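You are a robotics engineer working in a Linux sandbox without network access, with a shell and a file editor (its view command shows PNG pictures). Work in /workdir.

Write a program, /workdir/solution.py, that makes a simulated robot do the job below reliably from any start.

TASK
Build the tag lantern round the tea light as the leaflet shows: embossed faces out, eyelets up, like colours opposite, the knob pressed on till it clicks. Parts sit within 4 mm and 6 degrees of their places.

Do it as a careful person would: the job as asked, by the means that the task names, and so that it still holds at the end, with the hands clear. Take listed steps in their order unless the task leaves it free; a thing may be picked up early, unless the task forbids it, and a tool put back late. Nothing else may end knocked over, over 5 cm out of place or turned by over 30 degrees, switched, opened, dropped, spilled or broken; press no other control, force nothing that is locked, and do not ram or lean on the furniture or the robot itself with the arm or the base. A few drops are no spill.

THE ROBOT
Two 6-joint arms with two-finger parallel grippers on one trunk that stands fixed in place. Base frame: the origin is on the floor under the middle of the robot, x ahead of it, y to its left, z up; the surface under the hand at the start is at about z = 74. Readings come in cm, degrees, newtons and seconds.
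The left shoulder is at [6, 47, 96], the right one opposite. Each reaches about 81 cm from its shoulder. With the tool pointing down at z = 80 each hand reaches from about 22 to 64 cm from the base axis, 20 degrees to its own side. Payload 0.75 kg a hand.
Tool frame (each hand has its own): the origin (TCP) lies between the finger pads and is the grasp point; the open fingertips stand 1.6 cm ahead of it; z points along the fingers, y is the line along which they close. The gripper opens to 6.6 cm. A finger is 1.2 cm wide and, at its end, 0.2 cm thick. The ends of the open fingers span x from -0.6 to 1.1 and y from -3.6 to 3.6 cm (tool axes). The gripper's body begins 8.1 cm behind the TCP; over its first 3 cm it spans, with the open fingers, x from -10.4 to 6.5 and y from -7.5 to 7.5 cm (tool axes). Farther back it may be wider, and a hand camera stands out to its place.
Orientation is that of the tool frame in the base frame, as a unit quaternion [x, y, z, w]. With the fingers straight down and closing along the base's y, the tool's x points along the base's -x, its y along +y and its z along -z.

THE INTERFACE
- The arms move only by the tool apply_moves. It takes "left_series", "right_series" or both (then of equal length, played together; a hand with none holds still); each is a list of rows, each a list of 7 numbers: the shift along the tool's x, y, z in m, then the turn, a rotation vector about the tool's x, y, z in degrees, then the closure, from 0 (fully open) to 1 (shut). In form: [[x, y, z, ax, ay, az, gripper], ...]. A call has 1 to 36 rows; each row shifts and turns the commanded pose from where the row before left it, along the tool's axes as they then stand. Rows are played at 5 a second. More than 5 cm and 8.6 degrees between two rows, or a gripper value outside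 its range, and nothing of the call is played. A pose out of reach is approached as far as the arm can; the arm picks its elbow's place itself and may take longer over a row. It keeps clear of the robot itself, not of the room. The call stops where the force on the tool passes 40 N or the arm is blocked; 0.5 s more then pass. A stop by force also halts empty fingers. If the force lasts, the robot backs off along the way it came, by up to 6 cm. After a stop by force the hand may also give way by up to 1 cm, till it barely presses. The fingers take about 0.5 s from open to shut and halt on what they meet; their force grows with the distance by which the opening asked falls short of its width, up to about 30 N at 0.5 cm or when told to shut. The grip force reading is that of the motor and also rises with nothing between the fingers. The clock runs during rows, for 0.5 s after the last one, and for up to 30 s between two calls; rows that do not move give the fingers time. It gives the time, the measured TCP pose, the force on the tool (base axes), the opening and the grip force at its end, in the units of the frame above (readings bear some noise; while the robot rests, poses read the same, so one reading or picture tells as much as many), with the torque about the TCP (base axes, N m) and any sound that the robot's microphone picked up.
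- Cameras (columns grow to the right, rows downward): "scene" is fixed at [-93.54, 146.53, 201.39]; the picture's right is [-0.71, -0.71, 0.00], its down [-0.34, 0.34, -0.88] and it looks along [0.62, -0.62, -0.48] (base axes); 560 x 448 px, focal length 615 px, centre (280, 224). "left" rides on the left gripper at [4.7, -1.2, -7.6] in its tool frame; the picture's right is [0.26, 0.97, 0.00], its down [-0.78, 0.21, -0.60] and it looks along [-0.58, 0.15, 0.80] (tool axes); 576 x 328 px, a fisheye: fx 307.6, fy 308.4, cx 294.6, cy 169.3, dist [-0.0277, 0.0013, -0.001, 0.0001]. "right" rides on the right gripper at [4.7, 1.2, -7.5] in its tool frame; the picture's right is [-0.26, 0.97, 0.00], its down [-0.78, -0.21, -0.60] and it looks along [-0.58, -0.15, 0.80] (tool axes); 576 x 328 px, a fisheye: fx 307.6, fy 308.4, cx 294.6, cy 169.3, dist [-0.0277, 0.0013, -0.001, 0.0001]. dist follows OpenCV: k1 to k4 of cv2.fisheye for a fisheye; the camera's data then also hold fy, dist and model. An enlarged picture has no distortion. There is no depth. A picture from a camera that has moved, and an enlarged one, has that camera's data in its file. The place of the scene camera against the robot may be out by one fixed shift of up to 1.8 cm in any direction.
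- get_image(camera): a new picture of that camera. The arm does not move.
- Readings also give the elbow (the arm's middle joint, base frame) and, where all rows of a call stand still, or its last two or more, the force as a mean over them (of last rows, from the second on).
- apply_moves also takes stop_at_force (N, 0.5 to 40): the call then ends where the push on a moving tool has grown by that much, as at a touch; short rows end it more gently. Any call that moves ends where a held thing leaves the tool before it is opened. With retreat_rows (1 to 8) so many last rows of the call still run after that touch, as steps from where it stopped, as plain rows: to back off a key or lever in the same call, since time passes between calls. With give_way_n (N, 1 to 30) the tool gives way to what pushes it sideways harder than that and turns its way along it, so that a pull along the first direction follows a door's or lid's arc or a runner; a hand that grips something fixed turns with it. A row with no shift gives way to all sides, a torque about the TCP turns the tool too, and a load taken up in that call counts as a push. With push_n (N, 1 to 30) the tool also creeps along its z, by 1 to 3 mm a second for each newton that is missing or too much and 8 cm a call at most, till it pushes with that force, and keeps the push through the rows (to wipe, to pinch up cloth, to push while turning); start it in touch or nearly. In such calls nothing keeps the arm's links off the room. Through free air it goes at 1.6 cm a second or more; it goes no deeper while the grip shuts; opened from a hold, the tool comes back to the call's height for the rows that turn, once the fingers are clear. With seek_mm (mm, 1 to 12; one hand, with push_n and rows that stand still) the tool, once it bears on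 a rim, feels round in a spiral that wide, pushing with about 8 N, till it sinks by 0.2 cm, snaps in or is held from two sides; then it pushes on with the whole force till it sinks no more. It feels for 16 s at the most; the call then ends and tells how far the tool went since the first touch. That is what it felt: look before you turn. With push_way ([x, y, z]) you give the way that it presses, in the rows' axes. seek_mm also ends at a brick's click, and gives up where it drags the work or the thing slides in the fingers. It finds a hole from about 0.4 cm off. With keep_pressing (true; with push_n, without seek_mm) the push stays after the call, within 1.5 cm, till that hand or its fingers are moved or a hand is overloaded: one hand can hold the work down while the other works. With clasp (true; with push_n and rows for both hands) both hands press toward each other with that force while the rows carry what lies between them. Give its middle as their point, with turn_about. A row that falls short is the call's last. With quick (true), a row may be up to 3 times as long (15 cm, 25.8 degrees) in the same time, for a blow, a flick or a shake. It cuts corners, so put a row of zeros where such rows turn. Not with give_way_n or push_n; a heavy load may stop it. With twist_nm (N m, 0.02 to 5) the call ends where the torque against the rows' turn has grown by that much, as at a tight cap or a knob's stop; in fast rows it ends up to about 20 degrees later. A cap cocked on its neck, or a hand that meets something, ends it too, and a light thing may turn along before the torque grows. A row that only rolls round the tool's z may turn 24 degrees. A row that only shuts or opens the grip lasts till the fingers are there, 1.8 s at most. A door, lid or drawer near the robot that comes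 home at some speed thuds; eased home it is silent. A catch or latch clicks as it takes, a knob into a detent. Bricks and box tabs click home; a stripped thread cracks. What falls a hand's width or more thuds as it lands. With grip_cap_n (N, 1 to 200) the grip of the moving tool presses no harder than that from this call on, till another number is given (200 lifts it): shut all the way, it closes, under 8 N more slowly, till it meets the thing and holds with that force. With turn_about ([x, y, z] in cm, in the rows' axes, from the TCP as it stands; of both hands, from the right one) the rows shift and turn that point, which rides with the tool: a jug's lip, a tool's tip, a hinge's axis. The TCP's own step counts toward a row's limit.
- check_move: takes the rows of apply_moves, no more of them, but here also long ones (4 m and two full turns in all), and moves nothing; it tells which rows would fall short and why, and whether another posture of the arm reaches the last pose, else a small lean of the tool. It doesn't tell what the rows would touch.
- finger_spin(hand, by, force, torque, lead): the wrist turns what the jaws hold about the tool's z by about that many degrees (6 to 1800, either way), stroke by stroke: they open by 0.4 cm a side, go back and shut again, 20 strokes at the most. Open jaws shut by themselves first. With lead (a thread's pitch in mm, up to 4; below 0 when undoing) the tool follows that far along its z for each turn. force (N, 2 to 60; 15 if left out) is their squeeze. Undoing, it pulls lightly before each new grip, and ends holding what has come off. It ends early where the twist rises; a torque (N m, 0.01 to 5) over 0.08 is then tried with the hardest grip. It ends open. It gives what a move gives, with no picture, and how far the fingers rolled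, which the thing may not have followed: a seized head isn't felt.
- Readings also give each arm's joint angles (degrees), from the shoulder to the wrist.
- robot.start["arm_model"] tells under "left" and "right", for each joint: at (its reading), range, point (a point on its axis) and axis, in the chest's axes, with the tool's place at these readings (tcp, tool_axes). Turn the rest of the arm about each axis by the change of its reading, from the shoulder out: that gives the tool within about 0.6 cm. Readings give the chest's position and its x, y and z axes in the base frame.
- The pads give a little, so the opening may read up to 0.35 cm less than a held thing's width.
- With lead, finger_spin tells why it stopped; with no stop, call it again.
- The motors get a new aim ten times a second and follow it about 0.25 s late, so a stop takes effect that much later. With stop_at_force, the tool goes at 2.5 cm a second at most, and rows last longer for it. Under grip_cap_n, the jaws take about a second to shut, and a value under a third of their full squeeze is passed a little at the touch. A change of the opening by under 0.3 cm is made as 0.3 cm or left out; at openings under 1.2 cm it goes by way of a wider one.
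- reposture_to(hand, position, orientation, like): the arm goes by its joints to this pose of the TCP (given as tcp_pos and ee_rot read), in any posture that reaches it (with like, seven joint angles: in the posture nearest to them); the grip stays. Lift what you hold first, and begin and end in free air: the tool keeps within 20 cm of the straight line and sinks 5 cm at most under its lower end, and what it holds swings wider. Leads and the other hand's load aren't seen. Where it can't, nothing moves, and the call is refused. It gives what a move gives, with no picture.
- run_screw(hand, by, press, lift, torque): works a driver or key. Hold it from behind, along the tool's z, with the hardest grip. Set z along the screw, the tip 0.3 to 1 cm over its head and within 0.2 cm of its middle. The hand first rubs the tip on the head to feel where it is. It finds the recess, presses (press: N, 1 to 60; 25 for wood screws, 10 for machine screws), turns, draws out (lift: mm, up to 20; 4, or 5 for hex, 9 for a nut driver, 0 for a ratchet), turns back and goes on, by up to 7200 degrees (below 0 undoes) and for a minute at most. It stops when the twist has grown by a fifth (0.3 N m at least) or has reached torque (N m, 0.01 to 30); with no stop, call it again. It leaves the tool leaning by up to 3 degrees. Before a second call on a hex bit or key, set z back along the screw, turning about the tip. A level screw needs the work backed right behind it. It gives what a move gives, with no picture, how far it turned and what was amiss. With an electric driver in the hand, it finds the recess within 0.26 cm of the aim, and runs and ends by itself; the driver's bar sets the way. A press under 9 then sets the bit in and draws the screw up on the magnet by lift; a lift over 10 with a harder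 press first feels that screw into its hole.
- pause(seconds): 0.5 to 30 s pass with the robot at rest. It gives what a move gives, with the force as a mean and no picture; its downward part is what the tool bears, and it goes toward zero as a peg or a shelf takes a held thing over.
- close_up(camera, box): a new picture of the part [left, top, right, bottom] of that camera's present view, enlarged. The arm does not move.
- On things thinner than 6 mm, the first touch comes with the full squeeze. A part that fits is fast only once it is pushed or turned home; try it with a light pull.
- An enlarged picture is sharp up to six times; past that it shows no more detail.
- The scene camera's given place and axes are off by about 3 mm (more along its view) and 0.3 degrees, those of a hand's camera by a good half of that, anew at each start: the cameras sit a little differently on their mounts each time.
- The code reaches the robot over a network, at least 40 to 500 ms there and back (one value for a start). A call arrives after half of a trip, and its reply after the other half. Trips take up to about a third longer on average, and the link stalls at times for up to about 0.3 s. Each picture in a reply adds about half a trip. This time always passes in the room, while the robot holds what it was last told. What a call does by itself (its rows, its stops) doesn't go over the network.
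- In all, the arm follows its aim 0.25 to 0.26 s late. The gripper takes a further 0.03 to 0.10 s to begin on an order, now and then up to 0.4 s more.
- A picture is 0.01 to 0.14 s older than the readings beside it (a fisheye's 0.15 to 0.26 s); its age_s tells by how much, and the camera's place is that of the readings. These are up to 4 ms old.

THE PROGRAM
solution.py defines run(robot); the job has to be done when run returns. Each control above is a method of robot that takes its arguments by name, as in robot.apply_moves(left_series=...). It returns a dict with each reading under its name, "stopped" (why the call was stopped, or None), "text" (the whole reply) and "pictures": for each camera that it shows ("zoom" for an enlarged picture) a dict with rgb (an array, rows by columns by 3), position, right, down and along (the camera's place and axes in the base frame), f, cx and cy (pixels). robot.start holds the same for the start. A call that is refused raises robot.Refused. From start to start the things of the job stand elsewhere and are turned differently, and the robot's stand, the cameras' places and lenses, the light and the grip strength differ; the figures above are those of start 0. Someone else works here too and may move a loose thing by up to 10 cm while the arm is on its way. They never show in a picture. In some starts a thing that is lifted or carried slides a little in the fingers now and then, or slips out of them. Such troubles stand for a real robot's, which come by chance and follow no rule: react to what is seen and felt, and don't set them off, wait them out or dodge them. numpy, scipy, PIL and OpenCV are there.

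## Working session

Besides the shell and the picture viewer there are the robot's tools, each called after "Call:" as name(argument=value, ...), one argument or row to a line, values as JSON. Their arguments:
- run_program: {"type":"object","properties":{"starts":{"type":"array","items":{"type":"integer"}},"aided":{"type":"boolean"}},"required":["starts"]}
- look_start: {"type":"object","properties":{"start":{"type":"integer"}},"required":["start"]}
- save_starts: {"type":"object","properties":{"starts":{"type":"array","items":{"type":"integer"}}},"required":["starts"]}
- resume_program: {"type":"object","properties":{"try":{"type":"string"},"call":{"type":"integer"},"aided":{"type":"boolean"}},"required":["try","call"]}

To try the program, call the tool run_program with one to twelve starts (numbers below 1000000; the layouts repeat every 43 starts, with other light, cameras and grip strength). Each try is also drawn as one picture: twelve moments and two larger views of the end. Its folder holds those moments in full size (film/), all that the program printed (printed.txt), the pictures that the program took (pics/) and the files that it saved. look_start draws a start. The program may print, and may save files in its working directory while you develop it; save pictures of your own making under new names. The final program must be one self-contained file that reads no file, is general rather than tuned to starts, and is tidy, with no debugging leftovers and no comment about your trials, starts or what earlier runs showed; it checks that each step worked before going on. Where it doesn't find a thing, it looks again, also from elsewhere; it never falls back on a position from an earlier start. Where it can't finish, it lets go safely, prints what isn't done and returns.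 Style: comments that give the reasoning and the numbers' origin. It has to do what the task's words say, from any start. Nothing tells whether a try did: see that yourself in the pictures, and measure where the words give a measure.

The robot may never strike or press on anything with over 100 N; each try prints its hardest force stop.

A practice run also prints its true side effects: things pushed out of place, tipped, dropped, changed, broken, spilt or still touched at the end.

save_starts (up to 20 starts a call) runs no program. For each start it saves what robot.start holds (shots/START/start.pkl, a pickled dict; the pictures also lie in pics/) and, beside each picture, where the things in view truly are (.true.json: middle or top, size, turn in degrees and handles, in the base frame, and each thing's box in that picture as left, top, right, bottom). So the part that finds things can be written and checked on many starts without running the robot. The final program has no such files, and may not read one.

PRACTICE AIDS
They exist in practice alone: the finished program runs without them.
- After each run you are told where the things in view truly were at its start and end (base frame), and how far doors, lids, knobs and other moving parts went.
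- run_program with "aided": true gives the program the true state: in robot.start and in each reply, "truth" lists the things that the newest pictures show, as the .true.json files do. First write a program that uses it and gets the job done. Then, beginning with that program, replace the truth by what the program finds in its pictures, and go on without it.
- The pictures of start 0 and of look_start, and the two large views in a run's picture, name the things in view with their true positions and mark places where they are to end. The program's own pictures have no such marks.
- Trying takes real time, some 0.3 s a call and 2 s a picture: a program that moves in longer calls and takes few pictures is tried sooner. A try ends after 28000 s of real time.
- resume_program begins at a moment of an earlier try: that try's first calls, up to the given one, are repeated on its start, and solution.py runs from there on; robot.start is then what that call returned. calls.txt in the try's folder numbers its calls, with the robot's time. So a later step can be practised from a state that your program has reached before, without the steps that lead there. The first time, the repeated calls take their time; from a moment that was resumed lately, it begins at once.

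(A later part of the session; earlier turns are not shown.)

Call:
run_program(
  starts=[648,649,650,651,652,653,654,655,656,657,658,659],
)

```text
start 648: the program ran to its end; ended at 1178 s after 745 calls; force stops 0; side effects: none; picture: runs/070_start648/film.png
truly, at the start (base frame, cm): lantern foot middle [49.8, -6.7, 75.1], turned 95.0 degrees; battery tea light middle [48.3, 18.5, 76.6], turned 117.0 degrees; grooved post middle [54.1, 34.1, 81.5], turned -76.0 degrees; grooved post middle [55.5, 28.3, 81.5], turned -76.0 degrees; grooved post middle [56.9, 22.5, 81.5], turned -76.0 degrees; grooved post middle [58.3, 16.6, 81.5], turned -76.0 degrees; pink pierced tag middle [48.8, -22.1, 80.2], turned -88.0 degrees; teal pierced tag middle [49.2, -33.1, 80.2], turned -88.0 degrees; pink pierced tag middle [55.2, -32.9, 80.2], turned -88.0 degrees; teal pierced tag middle [54.8, -21.9, 80.2], turned -88.0 degrees; lantern top frame middle [38.5, 35.4, 75.4], turned -70.0 degrees; copper roof middle [30.8, -33.3, 77.2], turned -139.0 degrees; roof knob middle [40.9, -31.8, 75.9], turned -100.0 degrees; lantern tag board middle [45.0, -27.7, 75.5], turned -88.0 degrees; lantern post board middle [48.0, 23.4, 75.1], turned -76.0 degrees
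truly, at the end (base frame, cm): lantern foot middle [34.9, -5.5, 75.1], turned 101.0 degrees; grooved post middle [31.2, -3.0, 81.3], turned -169.0 degrees; grooved post middle [37.4, -1.8, 81.3], turned -169.0 degrees; grooved post middle [32.4, -9.2, 81.3], turned -169.0 degrees; grooved post middle [38.7, -8.0, 81.3], turned -169.0 degrees; teal pierced tag middle [35.6, -8.5, 81.6], turned 11.0 degrees; pink pierced tag middle [31.8, -6.1, 81.6], turned -79.0 degrees; teal pierced tag middle [34.3, -2.4, 81.6], turned -168.0 degrees; lantern top frame middle [35.0, -5.5, 87.7], turned -79.0 degrees; copper roof middle [35.0, -5.5, 90.0], turned -169.0 degrees; roof knob middle [35.0, -5.5, 92.9], turned -93.0 degrees; lantern tag board middle [44.8, -27.7, 75.5], turned -88.0 degrees; lantern post board middle [47.6, 23.3, 75.1], turned -76.0 degrees
The lantern is built.

start 649: the program ran to its end; ended at 1198 s after 729 calls; force stops 0; side effects: none; picture: runs/070_start649/film.png
truly, at the start (base frame, cm): lantern foot middle [50.0, -4.3, 75.1], turned -173.0 degrees; battery tea light middle [34.0, 12.8, 76.3], turned -173.0 degrees; grooved post middle [56.7, 34.2, 81.5], turned -95.0 degrees; grooved post middle [56.2, 28.2, 81.5], turned -95.0 degrees; grooved post middle [55.7, 22.2, 81.5], turned -95.0 degrees; grooved post middle [55.2, 16.2, 81.5], turned -95.0 degrees; pink pierced tag middle [48.7, -21.8, 80.2], turned -95.0 degrees; teal pierced tag middle [47.7, -32.8, 80.2], turned -95.0 degrees; pink pierced tag middle [53.7, -33.3, 80.2], turned -95.0 degrees; teal pierced tag middle [54.7, -22.3, 80.2], turned -95.0 degrees; lantern top frame middle [48.5, 31.7, 76.0], turned -24.0 degrees; copper roof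 middle [30.3, -19.5, 77.1], turned -179.0 degrees; roof knob middle [40.0, -29.0, 75.9], turned 149.0 degrees; lantern tag board middle [44.2, -26.9, 75.5], turned -95.0 degrees; lantern post board middle [47.5, 25.9, 75.1], turned -95.0 degrees
truly, at the end (base frame, cm): lantern foot middle [35.4, -5.8, 75.1], turned -171.0 degrees; battery tea light middle [35.5, -5.9, 77.5], turned 175.0 degrees; grooved post middle [31.8, -3.2, 81.3], turned -172.0 degrees; grooved post middle [38.1, -2.2, 81.3], turned -171.0 degrees; grooved post middle [32.8, -9.4, 81.3], turned -171.0 degrees; grooved post middle [39.0, -8.5, 81.3], turned -171.0 degrees; teal pierced tag middle [36.0, -8.9, 81.6], turned 9.0 degrees; pink pierced tag middle [32.2, -6.3, 81.6], turned -81.0 degrees; teal pierced tag middle [34.9, -2.7, 81.6], turned -171.0 degrees; lantern top frame middle [35.5, -5.8, 87.7], turned -81.0 degrees; copper roof middle [35.4, -5.7, 90.0], turned -171.0 degrees; roof knob middle [35.4, -5.7, 92.9], turned -170.0 degrees; lantern tag board middle [43.6, -27.0, 75.5], turned -95.0 degrees; lantern post board middle [46.9, 25.8, 75.1], turned -95.0 degrees
The lantern is built.

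start 650: the program ran to its end; ended at 1365 s after 998 calls; force stops 0; side effects: none; picture: runs/070_start650/film.png
truly, at the start (base frame, cm): lantern foot middle [55.5, -6.5, 75.1], turned 133.0 degrees; battery tea light middle [50.5, 10.0, 76.6], turned -52.0 degrees; grooved post middle [60.8, 28.2, 81.5], turned -89.0 degrees; grooved post middle [60.8, 22.2, 81.5], turned -89.0 degrees; grooved post middle [60.9, 16.2, 81.5], turned -89.0 degrees; grooved post middle [61.0, 10.3, 81.5], turned -89.0 degrees; pink pierced tag middle [54.3, -25.6, 80.2], turned -88.0 degrees; teal pierced tag middle [54.7, -36.6, 80.2], turned -88.0 degrees; pink pierced tag middle [60.7, -36.3, 80.2], turned -88.0 degrees; teal pierced tag middle [60.3, -25.3, 80.2], turned -88.0 degrees; lantern top frame middle [49.1, 28.1, 76.0], turned 152.0 degrees; copper roof middle [37.1, -41.5, 77.3], turned -67.0 degrees; roof knob middle [46.4, -35.5, 75.9], turned 127.0 degrees; lantern tag board middle [50.5, -31.2, 75.5], turned -88.0 degrees; lantern post board middle [52.4, 19.2, 75.1], turned -89.0 degrees
truly, at the end (base frame, cm): lantern foot middle [37.8, -7.6, 75.1], turned 101.0 degrees; grooved post middle [34.2, -5.0, 81.3], turned -169.0 degrees; grooved post middle [40.4, -3.8, 81.3], turned -170.0 degrees; grooved post middle [35.3, -11.3, 81.3], turned -170.0 degrees; grooved post middle [41.5, -10.1, 81.3], turned -169.0 degrees; pink pierced tag middle [41.0, -7.0, 81.6], turned 101.0 degrees; teal pierced tag middle [38.4, -10.7, 81.6], turned 11.0 degrees; pink pierced tag middle [34.8, -8.1, 81.6], turned -80.0 degrees; teal pierced tag middle [37.3, -4.4, 81.6], turned -169.0 degrees; lantern top frame middle [37.9, -7.5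, 87.7], turned 100.0 degrees; copper roof middle [37.8, -7.5, 90.0], turned -80.0 degrees; roof knob middle [37.8, -7.5, 92.9], turned 165.0 degrees; lantern tag board middle [50.4, -31.2, 75.5], turned -88.0 degrees; lantern post board middle [51.8, 19.2, 75.1], turned -89.0 degrees
frame: the frame has slipped out of the fingers; trying again
The lantern is built.

start 651: the program ran to its end; ended at 1108 s after 759 calls; force stops 0; side effects: none; picture: runs/070_start651/film.png
truly, at the start (base frame, cm): lantern foot middle [44.2, -3.4, 75.1], turned -58.0 degrees; battery tea light middle [39.1, 11.1, 76.6], turned 27.0 degrees; grooved post middle [53.5, 30.5, 81.5], turned -90.0 degrees; grooved post middle [53.5, 24.5, 81.5], turned -90.0 degrees; grooved post middle [53.5, 18.5, 81.5], turned -90.0 degrees; grooved post middle [53.5, 12.5, 81.5], turned -90.0 degrees; pink pierced tag middle [47.4, -24.8, 80.2], turned -87.0 degrees; teal pierced tag middle [47.9, -35.8, 80.2], turned -87.0 degrees; pink pierced tag middle [53.9, -35.5, 80.2], turned -87.0 degrees; teal pierced tag middle [53.4, -24.5, 80.2], turned -87.0 degrees; lantern top frame middle [44.8, 25.7, 76.0], turned -20.0 degrees; copper roof middle [37.2, -26.3, 77.6], turned -87.0 degrees; roof knob middle [51.8, -47.2, 75.1], turned -139.0 degrees; lantern tag board middle [43.7, -30.5, 75.5], turned -87.0 degrees; inking leaflet middle [68.1, 86.0, 85.3], turned -90.0 degrees
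truly, at the end (base frame, cm): lantern foot middle [35.2, -4.9, 75.1], turned -80.0 degrees; grooved post middle [31.5, -2.4, 81.3], turned -170.0 degrees; grooved post middle [37.8, -1.3, 81.3], turned -170.0 degrees; grooved post middle [32.6, -8.6, 81.3], turned -170.0 degrees; grooved post middle [38.9, -7.5, 81.3], turned -170.0 degrees; teal pierced tag middle [35.8, -8.0, 81.6], turned 10.0 degrees; pink pierced tag middle [32.0, -5.5, 81.6], turned -80.0 degrees; teal pierced tag middle [34.7, -1.8, 81.6], turned -170.0 degrees; lantern top frame middle [35.2, -4.9, 87.7], turned 10.0 degrees; copper roof middle [35.3, -4.9, 90.0], turned 10.0 degrees; roof knob middle [35.3, -4.9, 92.9], turned -74.0 degrees; lantern tag board middle [43.5, -30.5, 75.5], turned -87.0 degrees; lantern post board middle [44.6, 21.5, 75.1], turned -90.0 degrees
knob: the knob isn't where it should be; trying again
The lantern is built.

start 652: the program ran to its end; ended at 1370 s after 795 calls; force stops 0; side effects: none; picture: runs/070_start652/film.png
truly, at the start (base frame, cm): lantern foot middle [34.9, -2.2, 75.1], turned 35.0 degrees; battery tea light middle [47.2, 12.2, 76.3], turned -179.0 degrees; grooved post middle [48.5, 35.5, 81.5], turned -90.0 degrees; grooved post middle [48.5, 29.5, 81.5], turned -90.0 degrees; grooved post middle [48.5, 23.5, 81.5], turned -90.0 degrees; grooved post middle [48.5, 17.5, 81.5], turned -90.0 degrees; pink pierced tag middle [42.7, -21.2, 80.2], turned -86.0 degrees; teal pierced tag middle [43.4, -32.2, 80.2], turned -86.0 degrees; pink pierced tag middle [49.4, -31.8, 80.2], turned -86.0 degrees; teal pierced tag middle [48.7, -20.8, 80.2], turned -86.0 degrees; lantern top frame middle [41.2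, 39.7, 75.5], turned 94.0 degrees; copper roof middle [33.6, -16.3, 77.5], turned 112.0 degrees; roof knob middle [35.1, -29.4, 75.9], turned 141.0 degrees; lantern tag board middle [39.1, -27.0, 75.5], turned -86.0 degrees; lantern post board middle [40.0, 26.5, 75.1], turned -90.0 degrees; lantern leaflet middle [71.4, -2.6, 87.3], turned -76.0 degrees
truly, at the end (base frame, cm): lantern foot middle [34.6, -6.3, 75.1], turned 10.0 degrees; grooved post middle [31.0, -3.8, 81.3], turned 10.0 degrees; grooved post middle [37.2, -2.7, 81.3], turned -170.0 degrees; grooved post middle [32.1, -10.0, 81.3], turned -170.0 degrees; grooved post middle [38.3, -8.9, 81.3], turned -170.0 degrees; teal pierced tag middle [35.1, -9.4, 81.6], turned 10.0 degrees; pink pierced tag middle [31.5, -6.8, 81.6], turned -80.0 degrees; teal pierced tag middle [34.0, -3.2, 81.6], turned -170.0 degrees; lantern top frame middle [34.6, -6.3, 87.7], turned -79.0 degrees; copper roof middle [34.7, -6.3, 90.0], turned 10.0 degrees; roof knob middle [34.6, -6.3, 92.9], turned -177.0 degrees; lantern post board middle [39.8, 26.5, 75.1], turned -90.0 degrees; lantern tag board middle [38.9, -27.0, 75.5], turned -86.0 degrees
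roof: the roof has slipped out of the fingers; trying again
The lantern is built.

start 653: the program ran to its end; ended at 1324 s after 835 calls; force stops 0; side effects: none; picture: runs/070_start653/film.png
truly, at the start (base frame, cm): lantern foot middle [42.7, -2.7, 75.1], turned -85.0 degrees; battery tea light middle [57.3, 16.8, 76.6], turned -106.0 degrees; grooved post middle [53.0, 32.0, 81.5], turned -90.0 degrees; grooved post middle [52.9, 26.0, 81.5], turned -90.0 degrees; grooved post middle [52.9, 20.0, 81.5], turned -90.0 degrees; grooved post middle [52.8, 14.0, 81.5], turned -90.0 degrees; pink pierced tag middle [49.7, -22.6, 80.2], turned -90.0 degrees; teal pierced tag middle [49.6, -33.6, 80.2], turned -90.0 degrees; pink pierced tag middle [55.6, -33.6, 80.2], turned -90.0 degrees; teal pierced tag middle [55.7, -22.6, 80.2], turned -90.0 degrees; lantern top frame middle [40.8, 32.3, 76.1], turned -109.0 degrees; copper roof middle [34.1, -16.4, 77.4], turned -83.0 degrees; roof knob middle [46.2, -32.1, 75.9], turned -11.0 degrees; lantern tag board middle [45.6, -28.0, 75.5], turned -90.0 degrees; lantern post board middle [44.4, 23.1, 75.1], turned -90.0 degrees; lantern leaflet middle [73.3, -6.2, 87.3], turned -93.0 degrees
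truly, at the end (base frame, cm): lantern foot middle [35.1, -4.7, 75.1], turned -78.0 degrees; battery tea light middle [35.2, -4.8, 77.5], turned -153.0 degrees; grooved post middle [31.4, -2.2, 81.3], turned -169.0 degrees; grooved post middle [37.6, -0.9, 81.3], turned -168.0 degrees; grooved post middle [32.7, -8.4, 81.3], turned -78.0 degrees; grooved post middle [38.9, -7.1, 81.3], turned -169.0 degrees; teal pierced tag middle [34.5, -1.6, 81.6], turned -168.0 degrees; pink pierced tag middle [32.0, -5.3, 81.6], turned -78.0 degrees; teal pierced tag middle [35.8, -7.8, 81.6], turned 12.0 degrees; lantern top frame middle [35.2, -4.7, 87.7], turned -79.0 degrees; copper roof middle [35.2, -4.8, 90.0], turned -79.0 degrees; roof knob middle [35.2, -4.8, 92.9], turned 30.0 degrees; lantern tag board middle [45.4, -28.1, 75.5], turned -91.0 degrees; lantern post board middle [44.0, 23.2, 75.1], turned -90.0 degrees
The lantern is built.

start 654: the program ran to its end; ended at 1153 s after 793 calls; force stops 0; side effects: none; picture: runs/070_start654/film.png
truly, at the start (base frame, cm): lantern foot middle [51.5, -1.2, 75.1], turned -68.0 degrees; battery tea light middle [59.3, 32.2, 76.3], turned -37.0 degrees; grooved post middle [53.5, 35.5, 81.5], turned -90.0 degrees; grooved post middle [53.5, 29.5, 81.5], turned -90.0 degrees; grooved post middle [53.5, 23.5, 81.5], turned -90.0 degrees; grooved post middle [53.5, 17.5, 81.5], turned -90.0 degrees; pink pierced tag middle [49.0, -23.0, 80.2], turned -90.0 degrees; teal pierced tag middle [49.0, -34.0, 80.2], turned -90.0 degrees; pink pierced tag middle [55.0, -34.0, 80.2], turned -90.0 degrees; teal pierced tag middle [55.0, -23.0, 80.2], turned -90.0 degrees; lantern top frame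 middle [43.4, 38.0, 75.8], turned 144.0 degrees; copper roof middle [35.0, -16.7, 77.4], turned -156.0 degrees; roof knob middle [43.6, -29.7, 75.9], turned 143.0 degrees; lantern tag board middle [45.0, -28.5, 75.5], turned -90.0 degrees; lantern post board middle [45.0, 26.5, 75.1], turned -90.0 degrees
truly, at the end (base frame, cm): lantern foot middle [35.5, -4.8, 75.1], turned -80.0 degrees; battery tea light middle [35.6, -4.8, 77.5], turned -29.0 degrees; grooved post middle [39.2, -7.4, 81.3], turned -80.0 degrees; grooved post middle [31.9, -2.2, 81.3], turned -170.0 degrees; grooved post middle [38.1, -1.1, 81.3], turned -170.0 degrees; grooved post middle [33.0, -8.4, 81.3], turned -170.0 degrees; teal pierced tag middle [35.0, -1.7, 81.6], turned -170.0 degrees; pink pierced tag middle [32.4, -5.3, 81.6], turned -80.0 degrees; teal pierced tag middle [36.1, -7.8, 81.6], turned 10.0 degrees; lantern top frame middle [35.6, -4.7, 87.7], turned 100.0 degrees; copper roof middle [35.6, -4.8, 90.0], turned -169.0 degrees; roof knob middle [35.6, -4.8, 92.9], turned 148.0 degrees; lantern tag board middle [44.4, -28.6, 75.5], turned -91.0 degrees; lantern post board middle [44.5, 26.4, 75.1], turned -90.0 degrees
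The lantern is built.

start 655: the program ran to its end; ended at 1287 s after 768 calls; force stops 0; side effects: none; picture: runs/070_start655/film.png
truly, at the start (base frame, cm): lantern foot middle [38.7, -4.3, 75.1], turned 88.0 degrees; battery tea light middle [45.4, 23.1, 76.6], turned 59.0 degrees; grooved post middle [56.0, 34.8, 81.5], turned -86.0 degrees; grooved post middle [56.4, 28.8, 81.5], turned -86.0 degrees; grooved post middle [56.8, 22.9, 81.5], turned -86.0 degrees; grooved post middle [57.2, 16.9, 81.5], turned -86.0 degrees; pink pierced tag middle [49.0, -23.0, 80.2], turned -90.0 degrees; teal pierced tag middle [49.0, -34.0, 80.2], turned -90.0 degrees; pink pierced tag middle [55.0, -34.0, 80.2], turned -90.0 degrees; teal pierced tag middle [55.0, -23.0, 80.2], turned -90.0 degrees; lantern top frame middle [42.3, 37.7, 75.6], turned -155.0 degrees; copper roof middle [33.8, -32.2, 77.5], turned -159.0 degrees; roof knob middle [42.0, -48.1, 75.0], turned -7.0 degrees; lantern tag board middle [45.0, -28.5, 75.5], turned -90.0 degrees; inking leaflet middle [68.0, 91.0, 85.3], turned -90.0 degrees
truly, at the end (base frame, cm): lantern foot middle [35.7, -5.3, 75.1], turned 100.0 degrees; grooved post middle [32.1, -2.7, 81.3], turned -170.0 degrees; grooved post middle [38.3, -1.6, 81.3], turned -170.0 degrees; grooved post middle [33.2, -8.9, 81.3], turned -170.0 degrees; grooved post middle [39.4, -7.8, 81.3], turned -170.0 degrees; teal pierced tag middle [36.2, -8.3, 81.6], turned 10.0 degrees; pink pierced tag middle [32.7, -5.8, 81.6], turned -80.0 degrees; teal pierced tag middle [35.2, -2.2, 81.6], turned -170.0 degrees; lantern top frame middle [35.8, -5.3, 87.7], turned -80.0 degrees; copper roof middle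 [35.8, -5.3, 90.0], turned -79.0 degrees; roof knob middle [35.8, -5.3, 92.9], turned -159.0 degrees; lantern tag board middle [44.6, -28.5, 75.5], turned -90.0 degrees; lantern post board middle [47.8, 25.4, 75.1], turned -86.0 degrees
frame: the frame isn't where it should be; trying again
The lantern is built.

start 656: the program ran to its end; ended at 1193 s after 754 calls; force stops 0; side effects: none; picture: runs/070_start656/film.png
truly, at the start (base frame, cm): lantern foot middle [51.2, -3.2, 75.1], turned -156.0 degrees; battery tea light middle [48.5, 17.7, 76.6], turned -167.0 degrees; grooved post middle [55.3, 29.7, 81.5], turned -94.0 degrees; grooved post middle [54.8, 23.8, 81.5], turned -94.0 degrees; grooved post middle [54.3, 17.8, 81.5], turned -94.0 degrees; grooved post middle [53.9, 11.8, 81.5], turned -94.0 degrees; pink pierced tag middle [48.4, -27.8, 80.2], turned -88.0 degrees; teal pierced tag middle [48.8, -38.8, 80.2], turned -88.0 degrees; pink pierced tag middle [54.8, -38.6, 80.2], turned -88.0 degrees; teal pierced tag middle [54.4, -27.6, 80.2], turned -88.0 degrees; lantern top frame middle [45.9, 32.0, 75.8], turned -20.0 degrees; copper roof middle [35.4, -19.6, 77.2], turned 76.0 degrees; roof knob middle [44.7, -42.3, 75.9], turned 135.0 degrees; lantern tag board middle [44.6, -33.5, 75.5], turned -88.0 degrees; inking leaflet middle [68.1, 86.0, 85.3], turned -90.0 degrees
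truly, at the end (base frame, cm): lantern foot middle [35.1, -6.2, 75.1], turned -170.0 degrees; grooved post middle [31.5, -3.6, 81.3], turned -170.0 degrees; grooved post middle [37.7, -2.5, 81.3], turned -170.0 degrees; grooved post middle [32.6, -9.8, 81.3], turned -170.0 degrees; grooved post middle [38.8, -8.7, 81.3], turned -170.0 degrees; teal pierced tag middle [35.7, -9.3, 81.6], turned 10.0 degrees; pink pierced tag middle [32.1, -6.7, 81.6], turned -80.0 degrees; lantern top frame middle [35.2, -6.2, 87.7], turned 10.0 degrees; copper roof middle [35.2, -6.1, 90.0], turned 10.0 degrees; roof knob middle [35.2, -6.2, 92.9], turned 170.0 degrees; lantern tag board middle [44.2, -33.5, 75.5], turned -88.0 degrees; lantern post board middle [45.9, 21.4, 75.1], turned -94.0 degrees
The lantern is built.

start 657: the program ran to its end; ended at 1138 s after 759 calls; force stops 0; side effects: none; picture: runs/070_start657/film.png
truly, at the start (base frame, cm): lantern foot middle [43.4, -0.3, 75.1], turned 150.0 degrees; battery tea light middle [54.1, 40.7, 76.3], turned 133.0 degrees; grooved post middle [53.5, 35.5, 81.5], turned -90.0 degrees; grooved post middle [53.5, 29.5, 81.5], turned -90.0 degrees; grooved post middle [53.5, 23.5, 81.5], turned -90.0 degrees; grooved post middle [53.5, 17.5, 81.5], turned -90.0 degrees; pink pierced tag middle [48.3, -20.1, 80.2], turned -85.0 degrees; teal pierced tag middle [49.1, -31.1, 80.2], turned -85.0 degrees; pink pierced tag middle [55.1, -30.6, 80.2], turned -85.0 degrees; teal pierced tag middle [54.2, -19.6, 80.2], turned -85.0 degrees; lantern top frame middle [42.4, 36.7, 75.8], turned 17.0 degrees; copper roof middle [32.0, -22.0, 77.4], turned -107.0 degrees; roof knob middle [46.3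, -35.7, 75.9], turned 43.0 degrees; lantern tag board middle [44.7, -25.9, 75.5], turned -85.0 degrees; lantern post board middle [45.0, 26.5, 75.1], turned -90.0 degrees
truly, at the end (base frame, cm): lantern foot middle [35.2, -6.5, 75.1], turned -169.0 degrees; battery tea light middle [35.2, -6.6, 77.5], turned 171.0 degrees; grooved post middle [31.5, -4.0, 81.3], turned -169.0 degrees; grooved post middle [37.7, -2.8, 81.3], turned -170.0 degrees; grooved post middle [32.7, -10.2, 81.3], turned -169.0 degrees; grooved post middle [38.9, -9.0, 81.3], turned -169.0 degrees; pink pierced tag middle [35.8, -9.6, 81.6], turned 11.0 degrees; pink pierced tag middle [34.6, -3.4, 81.6], turned -168.0 degrees; teal pierced tag middle [32.2, -7.2, 81.6], turned -79.0 degrees; lantern top frame middle [35.3, -6.6, 87.7], turned 11.0 degrees; copper roof middle [35.3, -6.6, 90.0], turned -79.0 degrees; roof knob middle [35.3, -6.6, 92.9], turned 55.0 degrees; lantern post board middle [44.8, 26.3, 75.1], turned -90.0 degrees; lantern tag board middle [44.6, -25.9, 75.5], turned -86.0 degrees
foot: the foot isn't where it should be; looking again
The lantern is built.

start 658: the program ran to its end; ended at 1250 s after 825 calls; force stops 0; side effects: none; picture: runs/070_start658/film.png
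truly, at the start (base frame, cm): lantern foot middle [51.8, -7.7, 75.1], turned 50.0 degrees; battery tea light middle [30.7, 28.4, 76.4], turned 61.0 degrees; grooved post middle [53.0, 26.4, 81.5], turned -91.0 degrees; grooved post middle [52.9, 20.4, 81.5], turned -91.0 degrees; grooved post middle [52.8, 14.4, 81.5], turned -91.0 degrees; grooved post middle [52.7, 8.4, 81.5], turned -91.0 degrees; pink pierced tag middle [48.4, -27.7, 80.2], turned -91.0 degrees; teal pierced tag middle [48.3, -38.7, 80.2], turned -91.0 degrees; pink pierced tag middle [54.3, -38.8, 80.2], turned -91.0 degrees; teal pierced tag middle [54.4, -27.8, 80.2], turned -91.0 degrees; lantern top frame middle [43.3, 28.0, 75.9], turned 51.0 degrees; copper roof middle [32.8, -32.6, 77.5], turned 88.0 degrees; roof knob middle [40.2, -41.3, 75.9], turned 143.0 degrees; lantern post board middle [44.3, 17.5, 75.1], turned -91.0 degrees; lantern tag board middle [44.4, -33.2, 75.5], turned -91.0 degrees; lantern leaflet middle [77.3, -4.2, 87.3], turned -101.0 degrees
truly, at the end (base frame, cm): lantern foot middle [35.3, -5.8, 75.1], turned 9.0 degrees; battery tea light middle [35.4, -5.9, 77.5], turned 110.0 degrees; grooved post middle [31.7, -3.2, 81.3], turned -171.0 degrees; grooved post middle [37.9, -2.2, 81.3], turned -171.0 degrees; grooved post middle [32.7, -9.4, 81.3], turned -170.0 degrees; grooved post middle [38.9, -8.4, 81.3], turned -171.0 degrees; teal pierced tag middle [35.8, -8.9, 81.6], turned 9.0 degrees; pink pierced tag middle [32.2, -6.4, 81.6], turned -81.0 degrees; teal pierced tag middle [34.9, -2.8, 81.6], turned -171.0 degrees; lantern top frame middle [35.4, -5.8, 87.7], turned 99.0 degrees; copper roof middle [35.3, -5.8, 90.0], turned 99.0 degrees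; roof knob middle [35.3, -5.8, 92.9], turned -176.0 degrees; lantern tag board middle [44.3, -33.2, 75.5], turned -91.0 degrees; lantern post board middle [43.8, 17.5, 75.1], turned -91.0 degrees
The lantern is built.

start 659: the program ran to its end; ended at 1120 s after 698 calls; force stops 0; side effects: none; picture: runs/070_start659/film.png
truly, at the start (base frame, cm): lantern foot middle [44.6, 0.4, 75.1], turned -73.0 degrees; battery tea light middle [33.8, 32.7, 76.4], turned -16.0 degrees; grooved post middle [56.2, 34.4, 81.5], turned -93.0 degrees; grooved post middle [55.9, 28.5, 81.5], turned -93.0 degrees; grooved post middle [55.5, 22.5, 81.5], turned -93.0 degrees; grooved post middle [55.2, 16.5, 81.5], turned -93.0 degrees; pink pierced tag middle [49.8, -23.2, 80.2], turned -93.0 degrees; teal pierced tag middle [49.2, -34.2, 80.2], turned -93.0 degrees; pink pierced tag middle [55.2, -34.5, 80.2], turned -93.0 degrees; teal pierced tag middle [55.8, -23.5, 80.2], turned -93.0 degrees; lantern top frame middle [44.0, 34.4, 76.0], turned -17.0 degrees; copper roof middle [30.7, -34.2, 77.1], turned 101.0 degrees; roof knob middle [41.7, -39.5, 75.9], turned 121.0 degrees; lantern tag board middle [45.5, -28.4, 75.5], turned -93.0 degrees; inking leaflet middle [68.0, 91.0, 85.3], turned -90.0 degrees
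truly, at the end (base frame, cm): lantern foot middle [34.7, -5.9, 75.1], turned -80.0 degrees; battery tea light middle [34.7, -5.9, 77.5], turned 59.0 degrees; grooved post middle [31.0, -3.3, 81.3], turned -170.0 degrees; grooved post middle [37.3, -2.2, 81.3], turned -170.0 degrees; grooved post middle [32.1, -9.5, 81.3], turned -170.0 degrees; grooved post middle [38.4, -8.4, 81.3], turned -170.0 degrees; teal pierced tag middle [35.2, -8.9, 81.6], turned 10.0 degrees; pink pierced tag middle [31.6, -6.4, 81.6], turned -80.0 degrees; teal pierced tag middle [34.2, -2.8, 81.6], turned -170.0 degrees; lantern top frame middle [34.7, -5.9, 87.7], turned 10.0 degrees; copper roof middle [34.7, -5.9, 90.0], turned -170.0 degrees; roof knob middle [34.7, -5.9, 92.9], turned -168.0 degrees; lantern tag board middle [45.1, -28.5, 75.5], turned -93.0 degrees; lantern post board middle [47.1, 25.9, 75.1], turned -93.0 degrees
foot: the foot isn't where it should be; looking again
The lantern is built.
```

```bash
cd /workdir && cat chk/ends.py && echo ------- && cat chk/inside.py && echo ------- && cat chk/four.py && python chk/ends.py 070; ls chk | tail -30
```

```text
import sys, glob, json, cv2, numpy as np
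run=sys.argv[1]
tiles=[]
for d in sorted(glob.glob(f'runs/{run}_start*'), key=lambda d:int(d.split('start')[1])):
    f=sorted(glob.glob(d+'/film/*.png'))[-1]
    im=cv2.imread(f)
    h,w=im.shape[:2]
    c=im[int(h*0.30):int(h*0.66), int(w*0.50):int(w*0.74)]
    c=cv2.resize(c,None,fx=320/c.shape[0],fy=320/c.shape[0],interpolation=cv2.INTER_CUBIC)
    cv2.putText(c,d.split('start')[1],(4,16),0,0.6,(0,255,255),2)
    tiles.append(c)
cols=6
h=max(t.shape[0] for t in tiles); w=max(t.shape[1] for t in tiles)
M=np.zeros((h*((len(tiles)+cols-1)//cols),w*cols,3),np.uint8)
for k,t in enumerate(tiles):
    r,c=divmod(k,cols); M[r*h:r*h+t.shape[0],c*w:c*w+t.shape[1]]=t
cv2.imwrite(f'chk/ends_{run}.png',M); print(M.shape)
-------
import sys, glob, json, cv2, numpy as np, subprocess
run=sys.argv[1]
feet={int(a.split(':')[0]):tuple(map(float,a.split(':')[1].split(','))) for a in sys.argv[2:]}
A,B=[],[]
def tile(im,label):
    k=330/max(im.shape[:2]); im=cv2.resize(im,None,fx=k,fy=k,interpolation=cv2.INTER_AREA)
    t=np.zeros((330,330,3),np.uint8); t[:im.shape[0],:im.shape[1]]=np.clip(im.astype(float)*1.35,0,255)
    cv2.putText(t,label,(4,16),0,0.55,(0,255,255),2); return t
for s,(fx,fy) in feet.items():
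    d=f'runs/{run}_start{s}'
    last_light=None; rows=[]
    for j in sorted(glob.glob(d+'/pics/*_zoom.json'), key=lambda f:int(f.split('/')[-1].split('_')[0])):
        c=json.load(open(j)); p=np.array(c['position']); R=np.array([c['right'],c['down'],c['along']])
        im=cv2.imread(j[:-4]+'png'); h,w=im.shape[:2]
        def uv(P):
            l=R@(np.array(P)-p); return l[:2]/max(l[2],1e-3)*c['f']+[c['cx'],c['cy']], l
        u,l=uv([fx,fy,78.0])
        if l[2]<5 or np.linalg.norm(l)>36 or not(0.1*w<u[0]<0.9*w and 0.1*h<u[1]<0.9*h): continue
        r=int(2.2/l[2]*c['f']); patch=im[max(0,int(u[1])-r):int(u[1])+r,max(0,int(u[0])-r):int(u[0])+r].astype(float)
        white=((patch[...,0]>0.6*patch[...,2])&(patch.min(-1)>95)).mean()
        f=im.astype(float)
        pink=((f[...,1]<0.55*f[...,2])&(f[...,0]>f[...,1])&(f[...,2]>40)).mean()
        teal=((f[...,1]>1.3*f[...,2]+8)).mean()
        rows.append((int(j.split('/')[-1].split('_')[0]),white,pink,teal,j))
    # the last picture that shows the tea light with pink tags but before a teal one covers it
    late=[r for r in rows if r[2]>0.006 and r[0]>0.45*rows[-1][0]]
    good=[r for r in late if r[1]>0.12] or sorted(late,key=lambda r:r[1])
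    n,_,_,_,j=good[-1]
    A.append(tile(cv2.imread(j[:-4]+'png'),f'{s} #{n}'))
cols=6
while len(A)%cols: A.append(np.zeros_like(A[0]))
cv2.imwrite(f'chk/inside_{run}.png',np.vstack([np.hstack(A[i:i+cols]) for i in range(0,len(A),cols)]))
-------
import sys, glob, json, cv2, numpy as np
run=sys.argv[1]
feet={int(a.split(':')[0]):tuple(map(float,a.split(':')[1].split(','))) for a in sys.argv[2:]}
A=[]
def tile(im,label):
    k=330/max(im.shape[:2]); im=cv2.resize(im,None,fx=k,fy=k,interpolation=cv2.INTER_AREA)
    t=np.zeros((330,330,3),np.uint8); t[:im.shape[0],:im.shape[1]]=np.clip(255*(im/255.)**0.7,0,255)
    cv2.putText(t,label,(4,16),0,0.55,(0,255,255),2); return t
for s,(fx,fy) in feet.items():
    d=f'runs/{run}_start{s}'; rows=[]
    for j in sorted(glob.glob(d+'/pics/*_zoom.json'), key=lambda f:int(f.split('/')[-1].split('_')[0])):
        c=json.load(open(j)); p=np.array(c['position']); R=np.array([c['right'],c['down'],c['along']])
        l=R@(np.array([fx,fy,87.0])-p)
        if l[2]<5 or np.linalg.norm(l)>36: continue
        rows.append((int(j.split('/')[-1].split('_')[0]),(p[2]-87)/np.linalg.norm(l),j))
    # the frame is watched from a low angle; the last steep side view before that shows the four tags
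    first_low=next(i for i,r in enumerate(rows) if 0.1<r[1]<0.45 and r[0]>0.6*rows[-1][0])
    n,_,j=rows[first_low-4]
    A.append(tile(cv2.imread(j[:-4]+'png'),f'{s} #{n}'))
cols=6
while len(A)%cols: A.append(np.zeros_like(A[0]))
cv2.imwrite(f'chk/four_{run}.png',np.vstack([np.hstack(A[i:i+cols]) for i in range(0,len(A),cols)]))
(640, 2040, 3)
ends.py
ends_053.png
ends_062.png
ends_070.png
four.py
four_053.png
four_053b.png
four_062.png
inside.py
inside_053.png
inside_062.png
r.png
```

```bash
cd /workdir && F="648:34.9,-5.5 649:35.4,-5.8 650:37.8,-7.6 651:35.2,-4.9 652:34.6,-6.3 653:35.1,-4.7 654:35.5,-4.8 655:35.7,-5.3 656:35.1,-6.2 657:35.2,-6.5 658:35.3,-5.8 659:34.7,-5.9"; python chk/inside.py 070 $F; python chk/four.py 070 $F; ls chk
```

```text
ends.py
ends_053.png
ends_062.png
ends_070.png
four.py
four_053.png
four_053b.png
four_062.png
four_070.png
inside.py
inside_053.png
inside_062.png
inside_070.png
r.png
```

View /workdir/chk/ends_070.png

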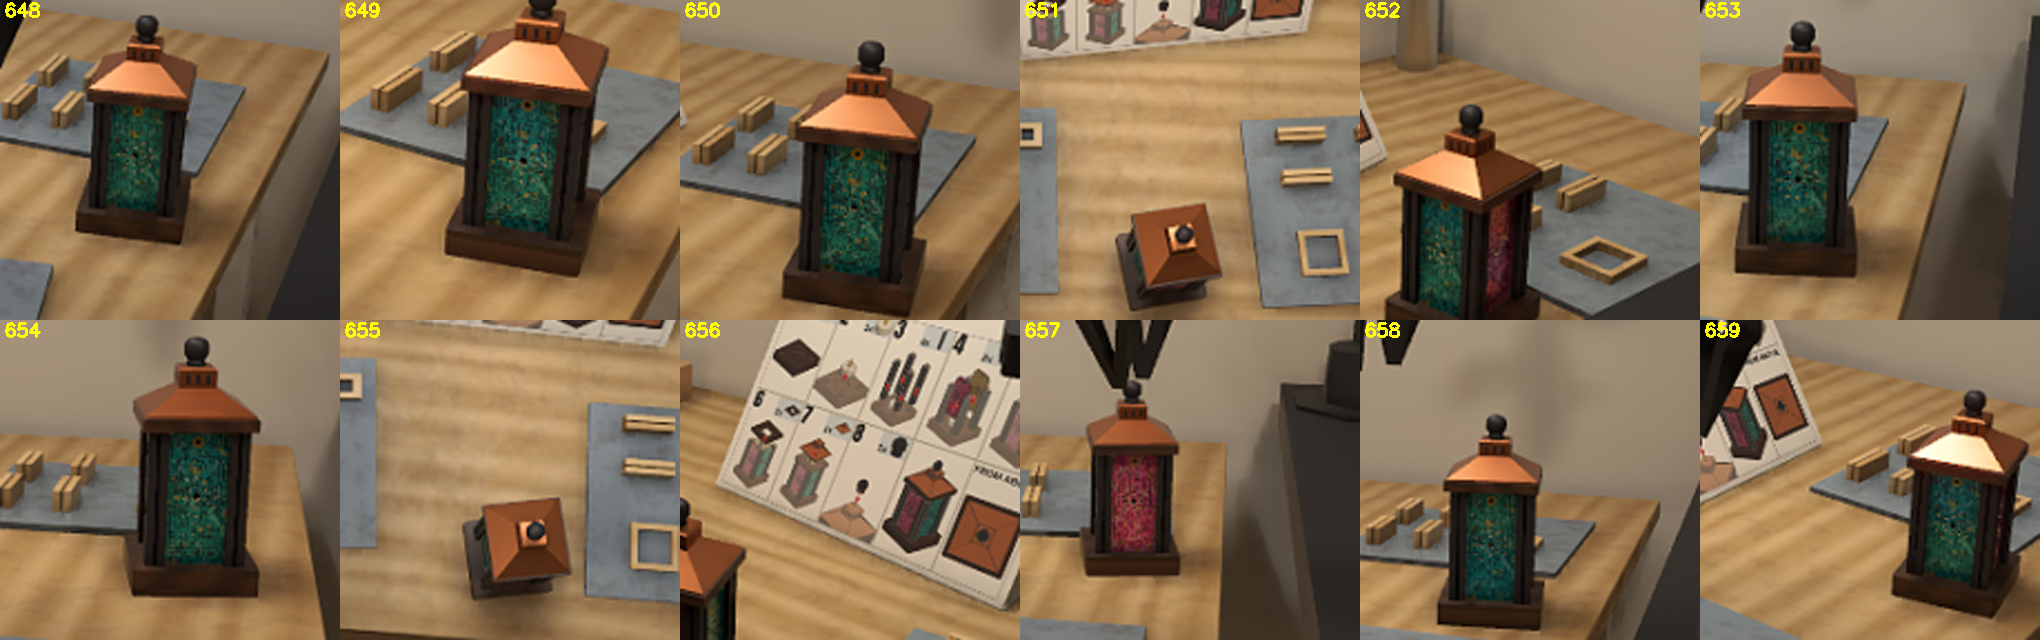

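View /workdir/chk/inside_070.png

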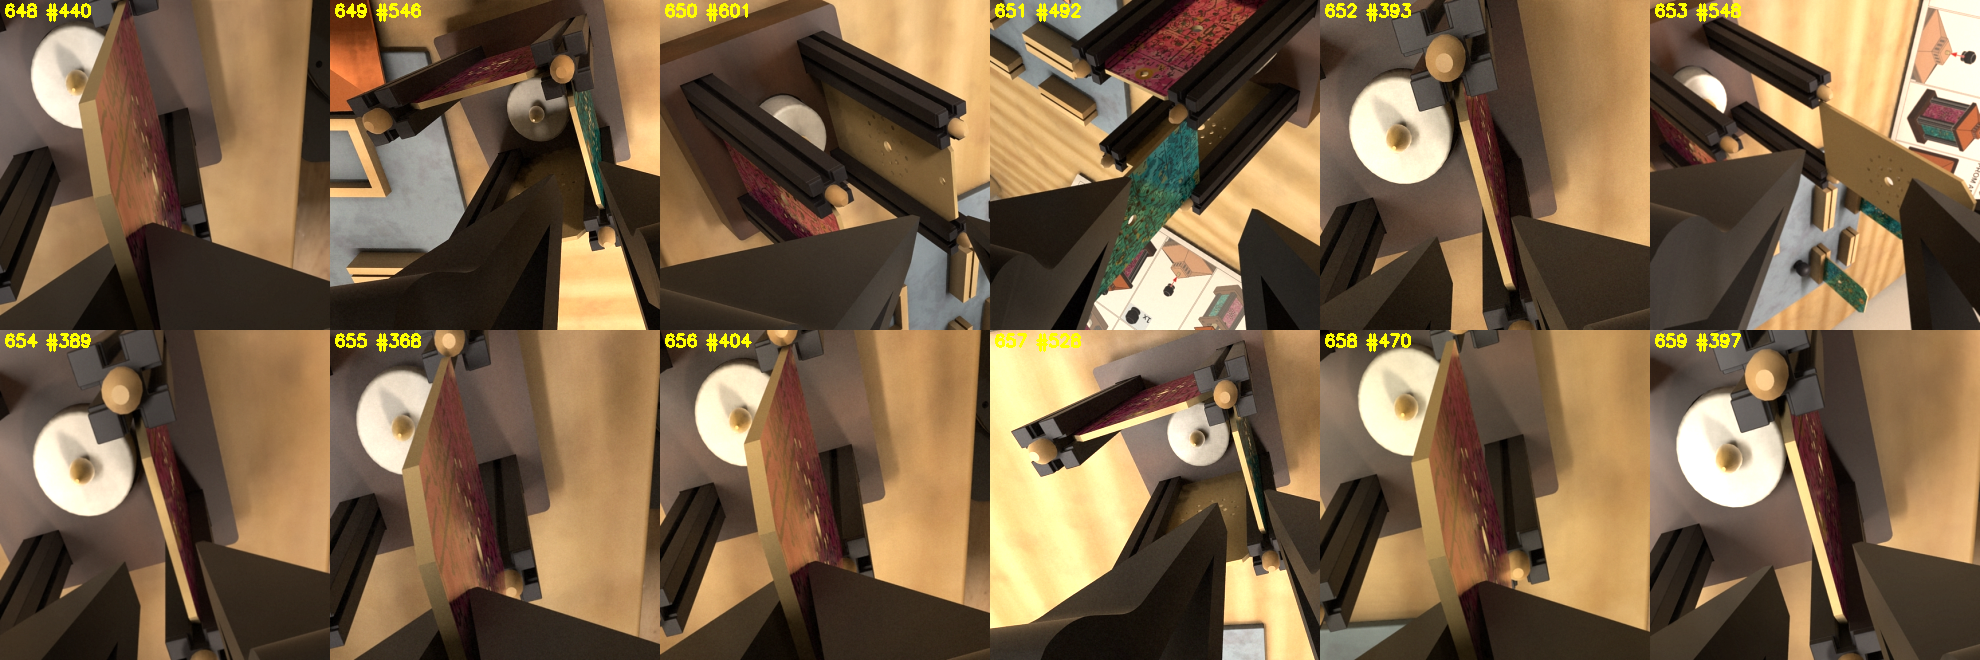

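View /workdir/chk/four_070.png

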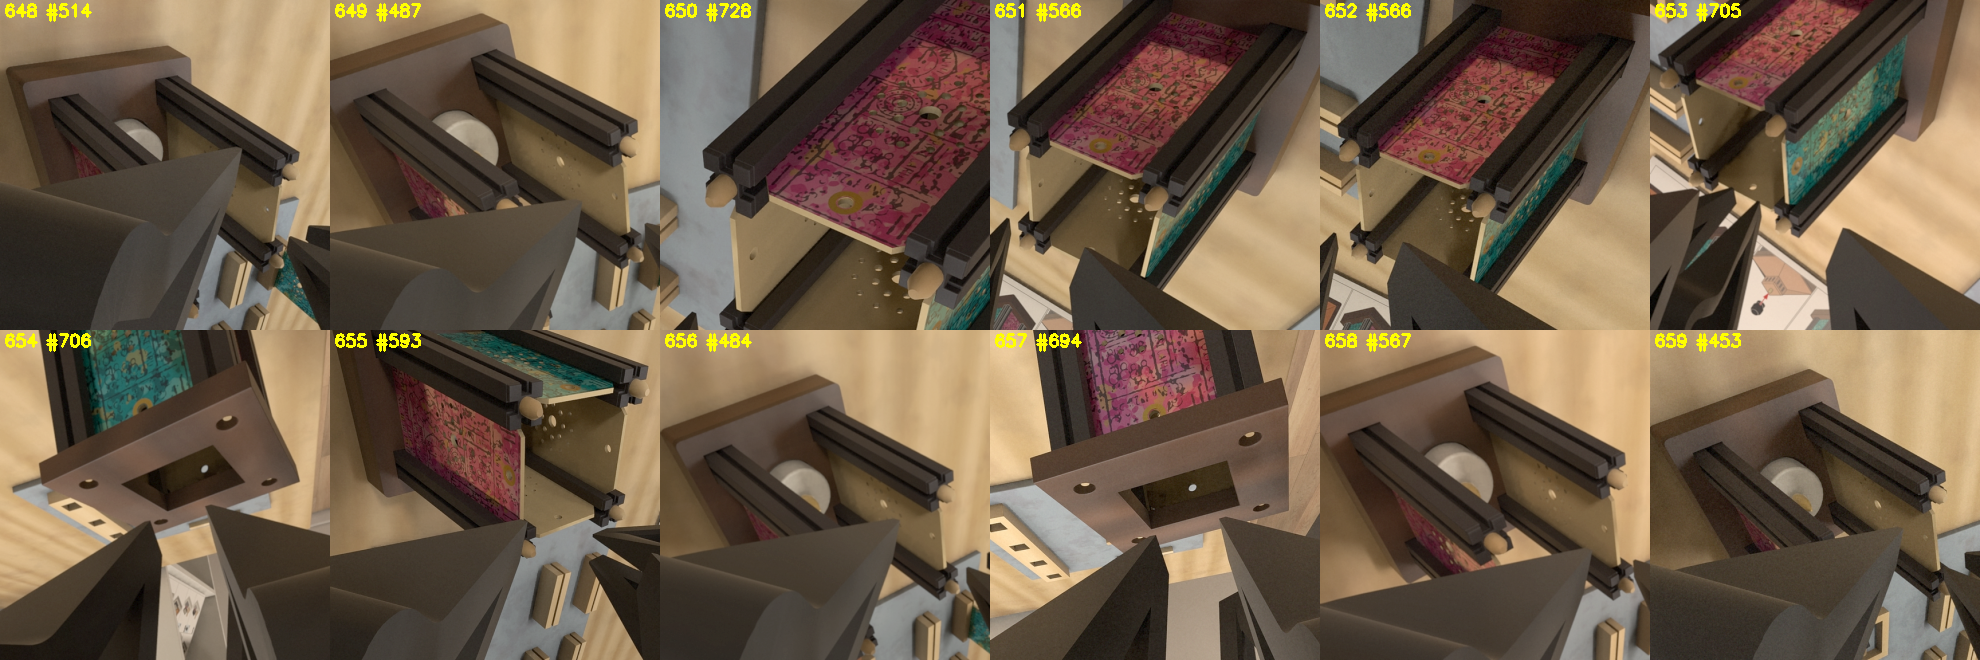

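```bash
cd /workdir && cat > chk/pick.py <<'EOF'
import sys, glob, json, cv2, numpy as np
# tiles of all zooms that look at a point, within a range of call numbers
d, P, lo, hi, out = sys.argv[1], np.array(list(map(float, sys.argv[2].split(',')))), int(sys.argv[3]), int(sys.argv[4]), sys.argv[5]
rows=[]
for j in sorted(glob.glob(d+'/pics/*_zoom.json'), key=lambda f:int(f.split('/')[-1].split('_')[0])):
    n=int(j.split('/')[-1].split('_')[0])
    if not lo<=n<=hi: continue
    c=json.load(open(j)); p=np.array(c['position']); R=np.array([c['right'],c['down'],c['along']])
    l=R@(P-p)
    if l[2]<5 or np.linalg.norm(l)>45: continue
    im=cv2.imread(j[:-4]+'png'); h,w=im.shape[:2]
    u=l[:2]/l[2]*c['f']+[c['cx'],c['cy']]
    if not(0<u[0]<w and 0<u[1]<h): continue
    rows.append((n,im))
idx=np.unique(np.linspace(0,len(rows)-1,12).astype(int))
A=[]
for i in idx:
    n,im=rows[i]
    k=300/max(im.shape[:2]); im=cv2.resize(im,None,fx=k,fy=k,interpolation=cv2.INTER_AREA)
    t=np.zeros((300,300,3),np.uint8); t[:im.shape[0],:im.shape[1]]=np.clip(255*(im/255.)**0.75,0,255)
    cv2.putText(t,f'#{n}',(4,16),0,0.55,(0,255,255),2); A.append(t)
while len(A)%6: A.append(np.zeros_like(A[0]))
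cv2.imwrite(out,np.vstack([np.hstack(A[i:i+6]) for i in range(0,len(A),6)]))
print(len(rows))
EOF
python chk/pick.py runs/070_start651 35.2,-4.9,78 280 480 chk/a.png; python chk/pick.py runs/070_start656 35.1,-6.2,85 520 640 chk/b.png; python - <<'EOF'
import cv2, numpy as np
a,b=cv2.imread('/workdir/chk/a.png'),cv2.imread('/workdir/chk/b.png')
cv2.imwrite('/workdir/chk/r.png',np.vstack([a,b]))
EOF
for s in 648 649 650 651 652 653 654 655 656 657 658 659; do echo "== $s: $(grep -ci click runs/070_start$s/calls.txt) clicks, $(grep -ci thud runs/070_start$s/calls.txt) thuds"; done; head -5 runs/070_start650/calls.txt; ls runs/070_start650
```

```text
48
40
== 648: 0 clicks, 0 thuds
== 649: 0 clicks, 0 thuds
== 650: 0 clicks, 0 thuds
== 651: 0 clicks, 0 thuds
== 652: 0 clicks, 0 thuds
== 653: 0 clicks, 0 thuds
== 654: 0 clicks, 0 thuds
== 655: 0 clicks, 0 thuds
== 656: 0 clicks, 0 thuds
== 657: 0 clicks, 0 thuds
== 658: 0 clicks, 0 thuds
== 659: 0 clicks, 0 thuds
1 0.1 s get_image
2 0.1 s get_image
3 3.6 s apply_moves
4 7.6 s apply_moves
5 7.7 s get_image
calls.txt
film
film.png
pics
printed.txt
solution.py
```

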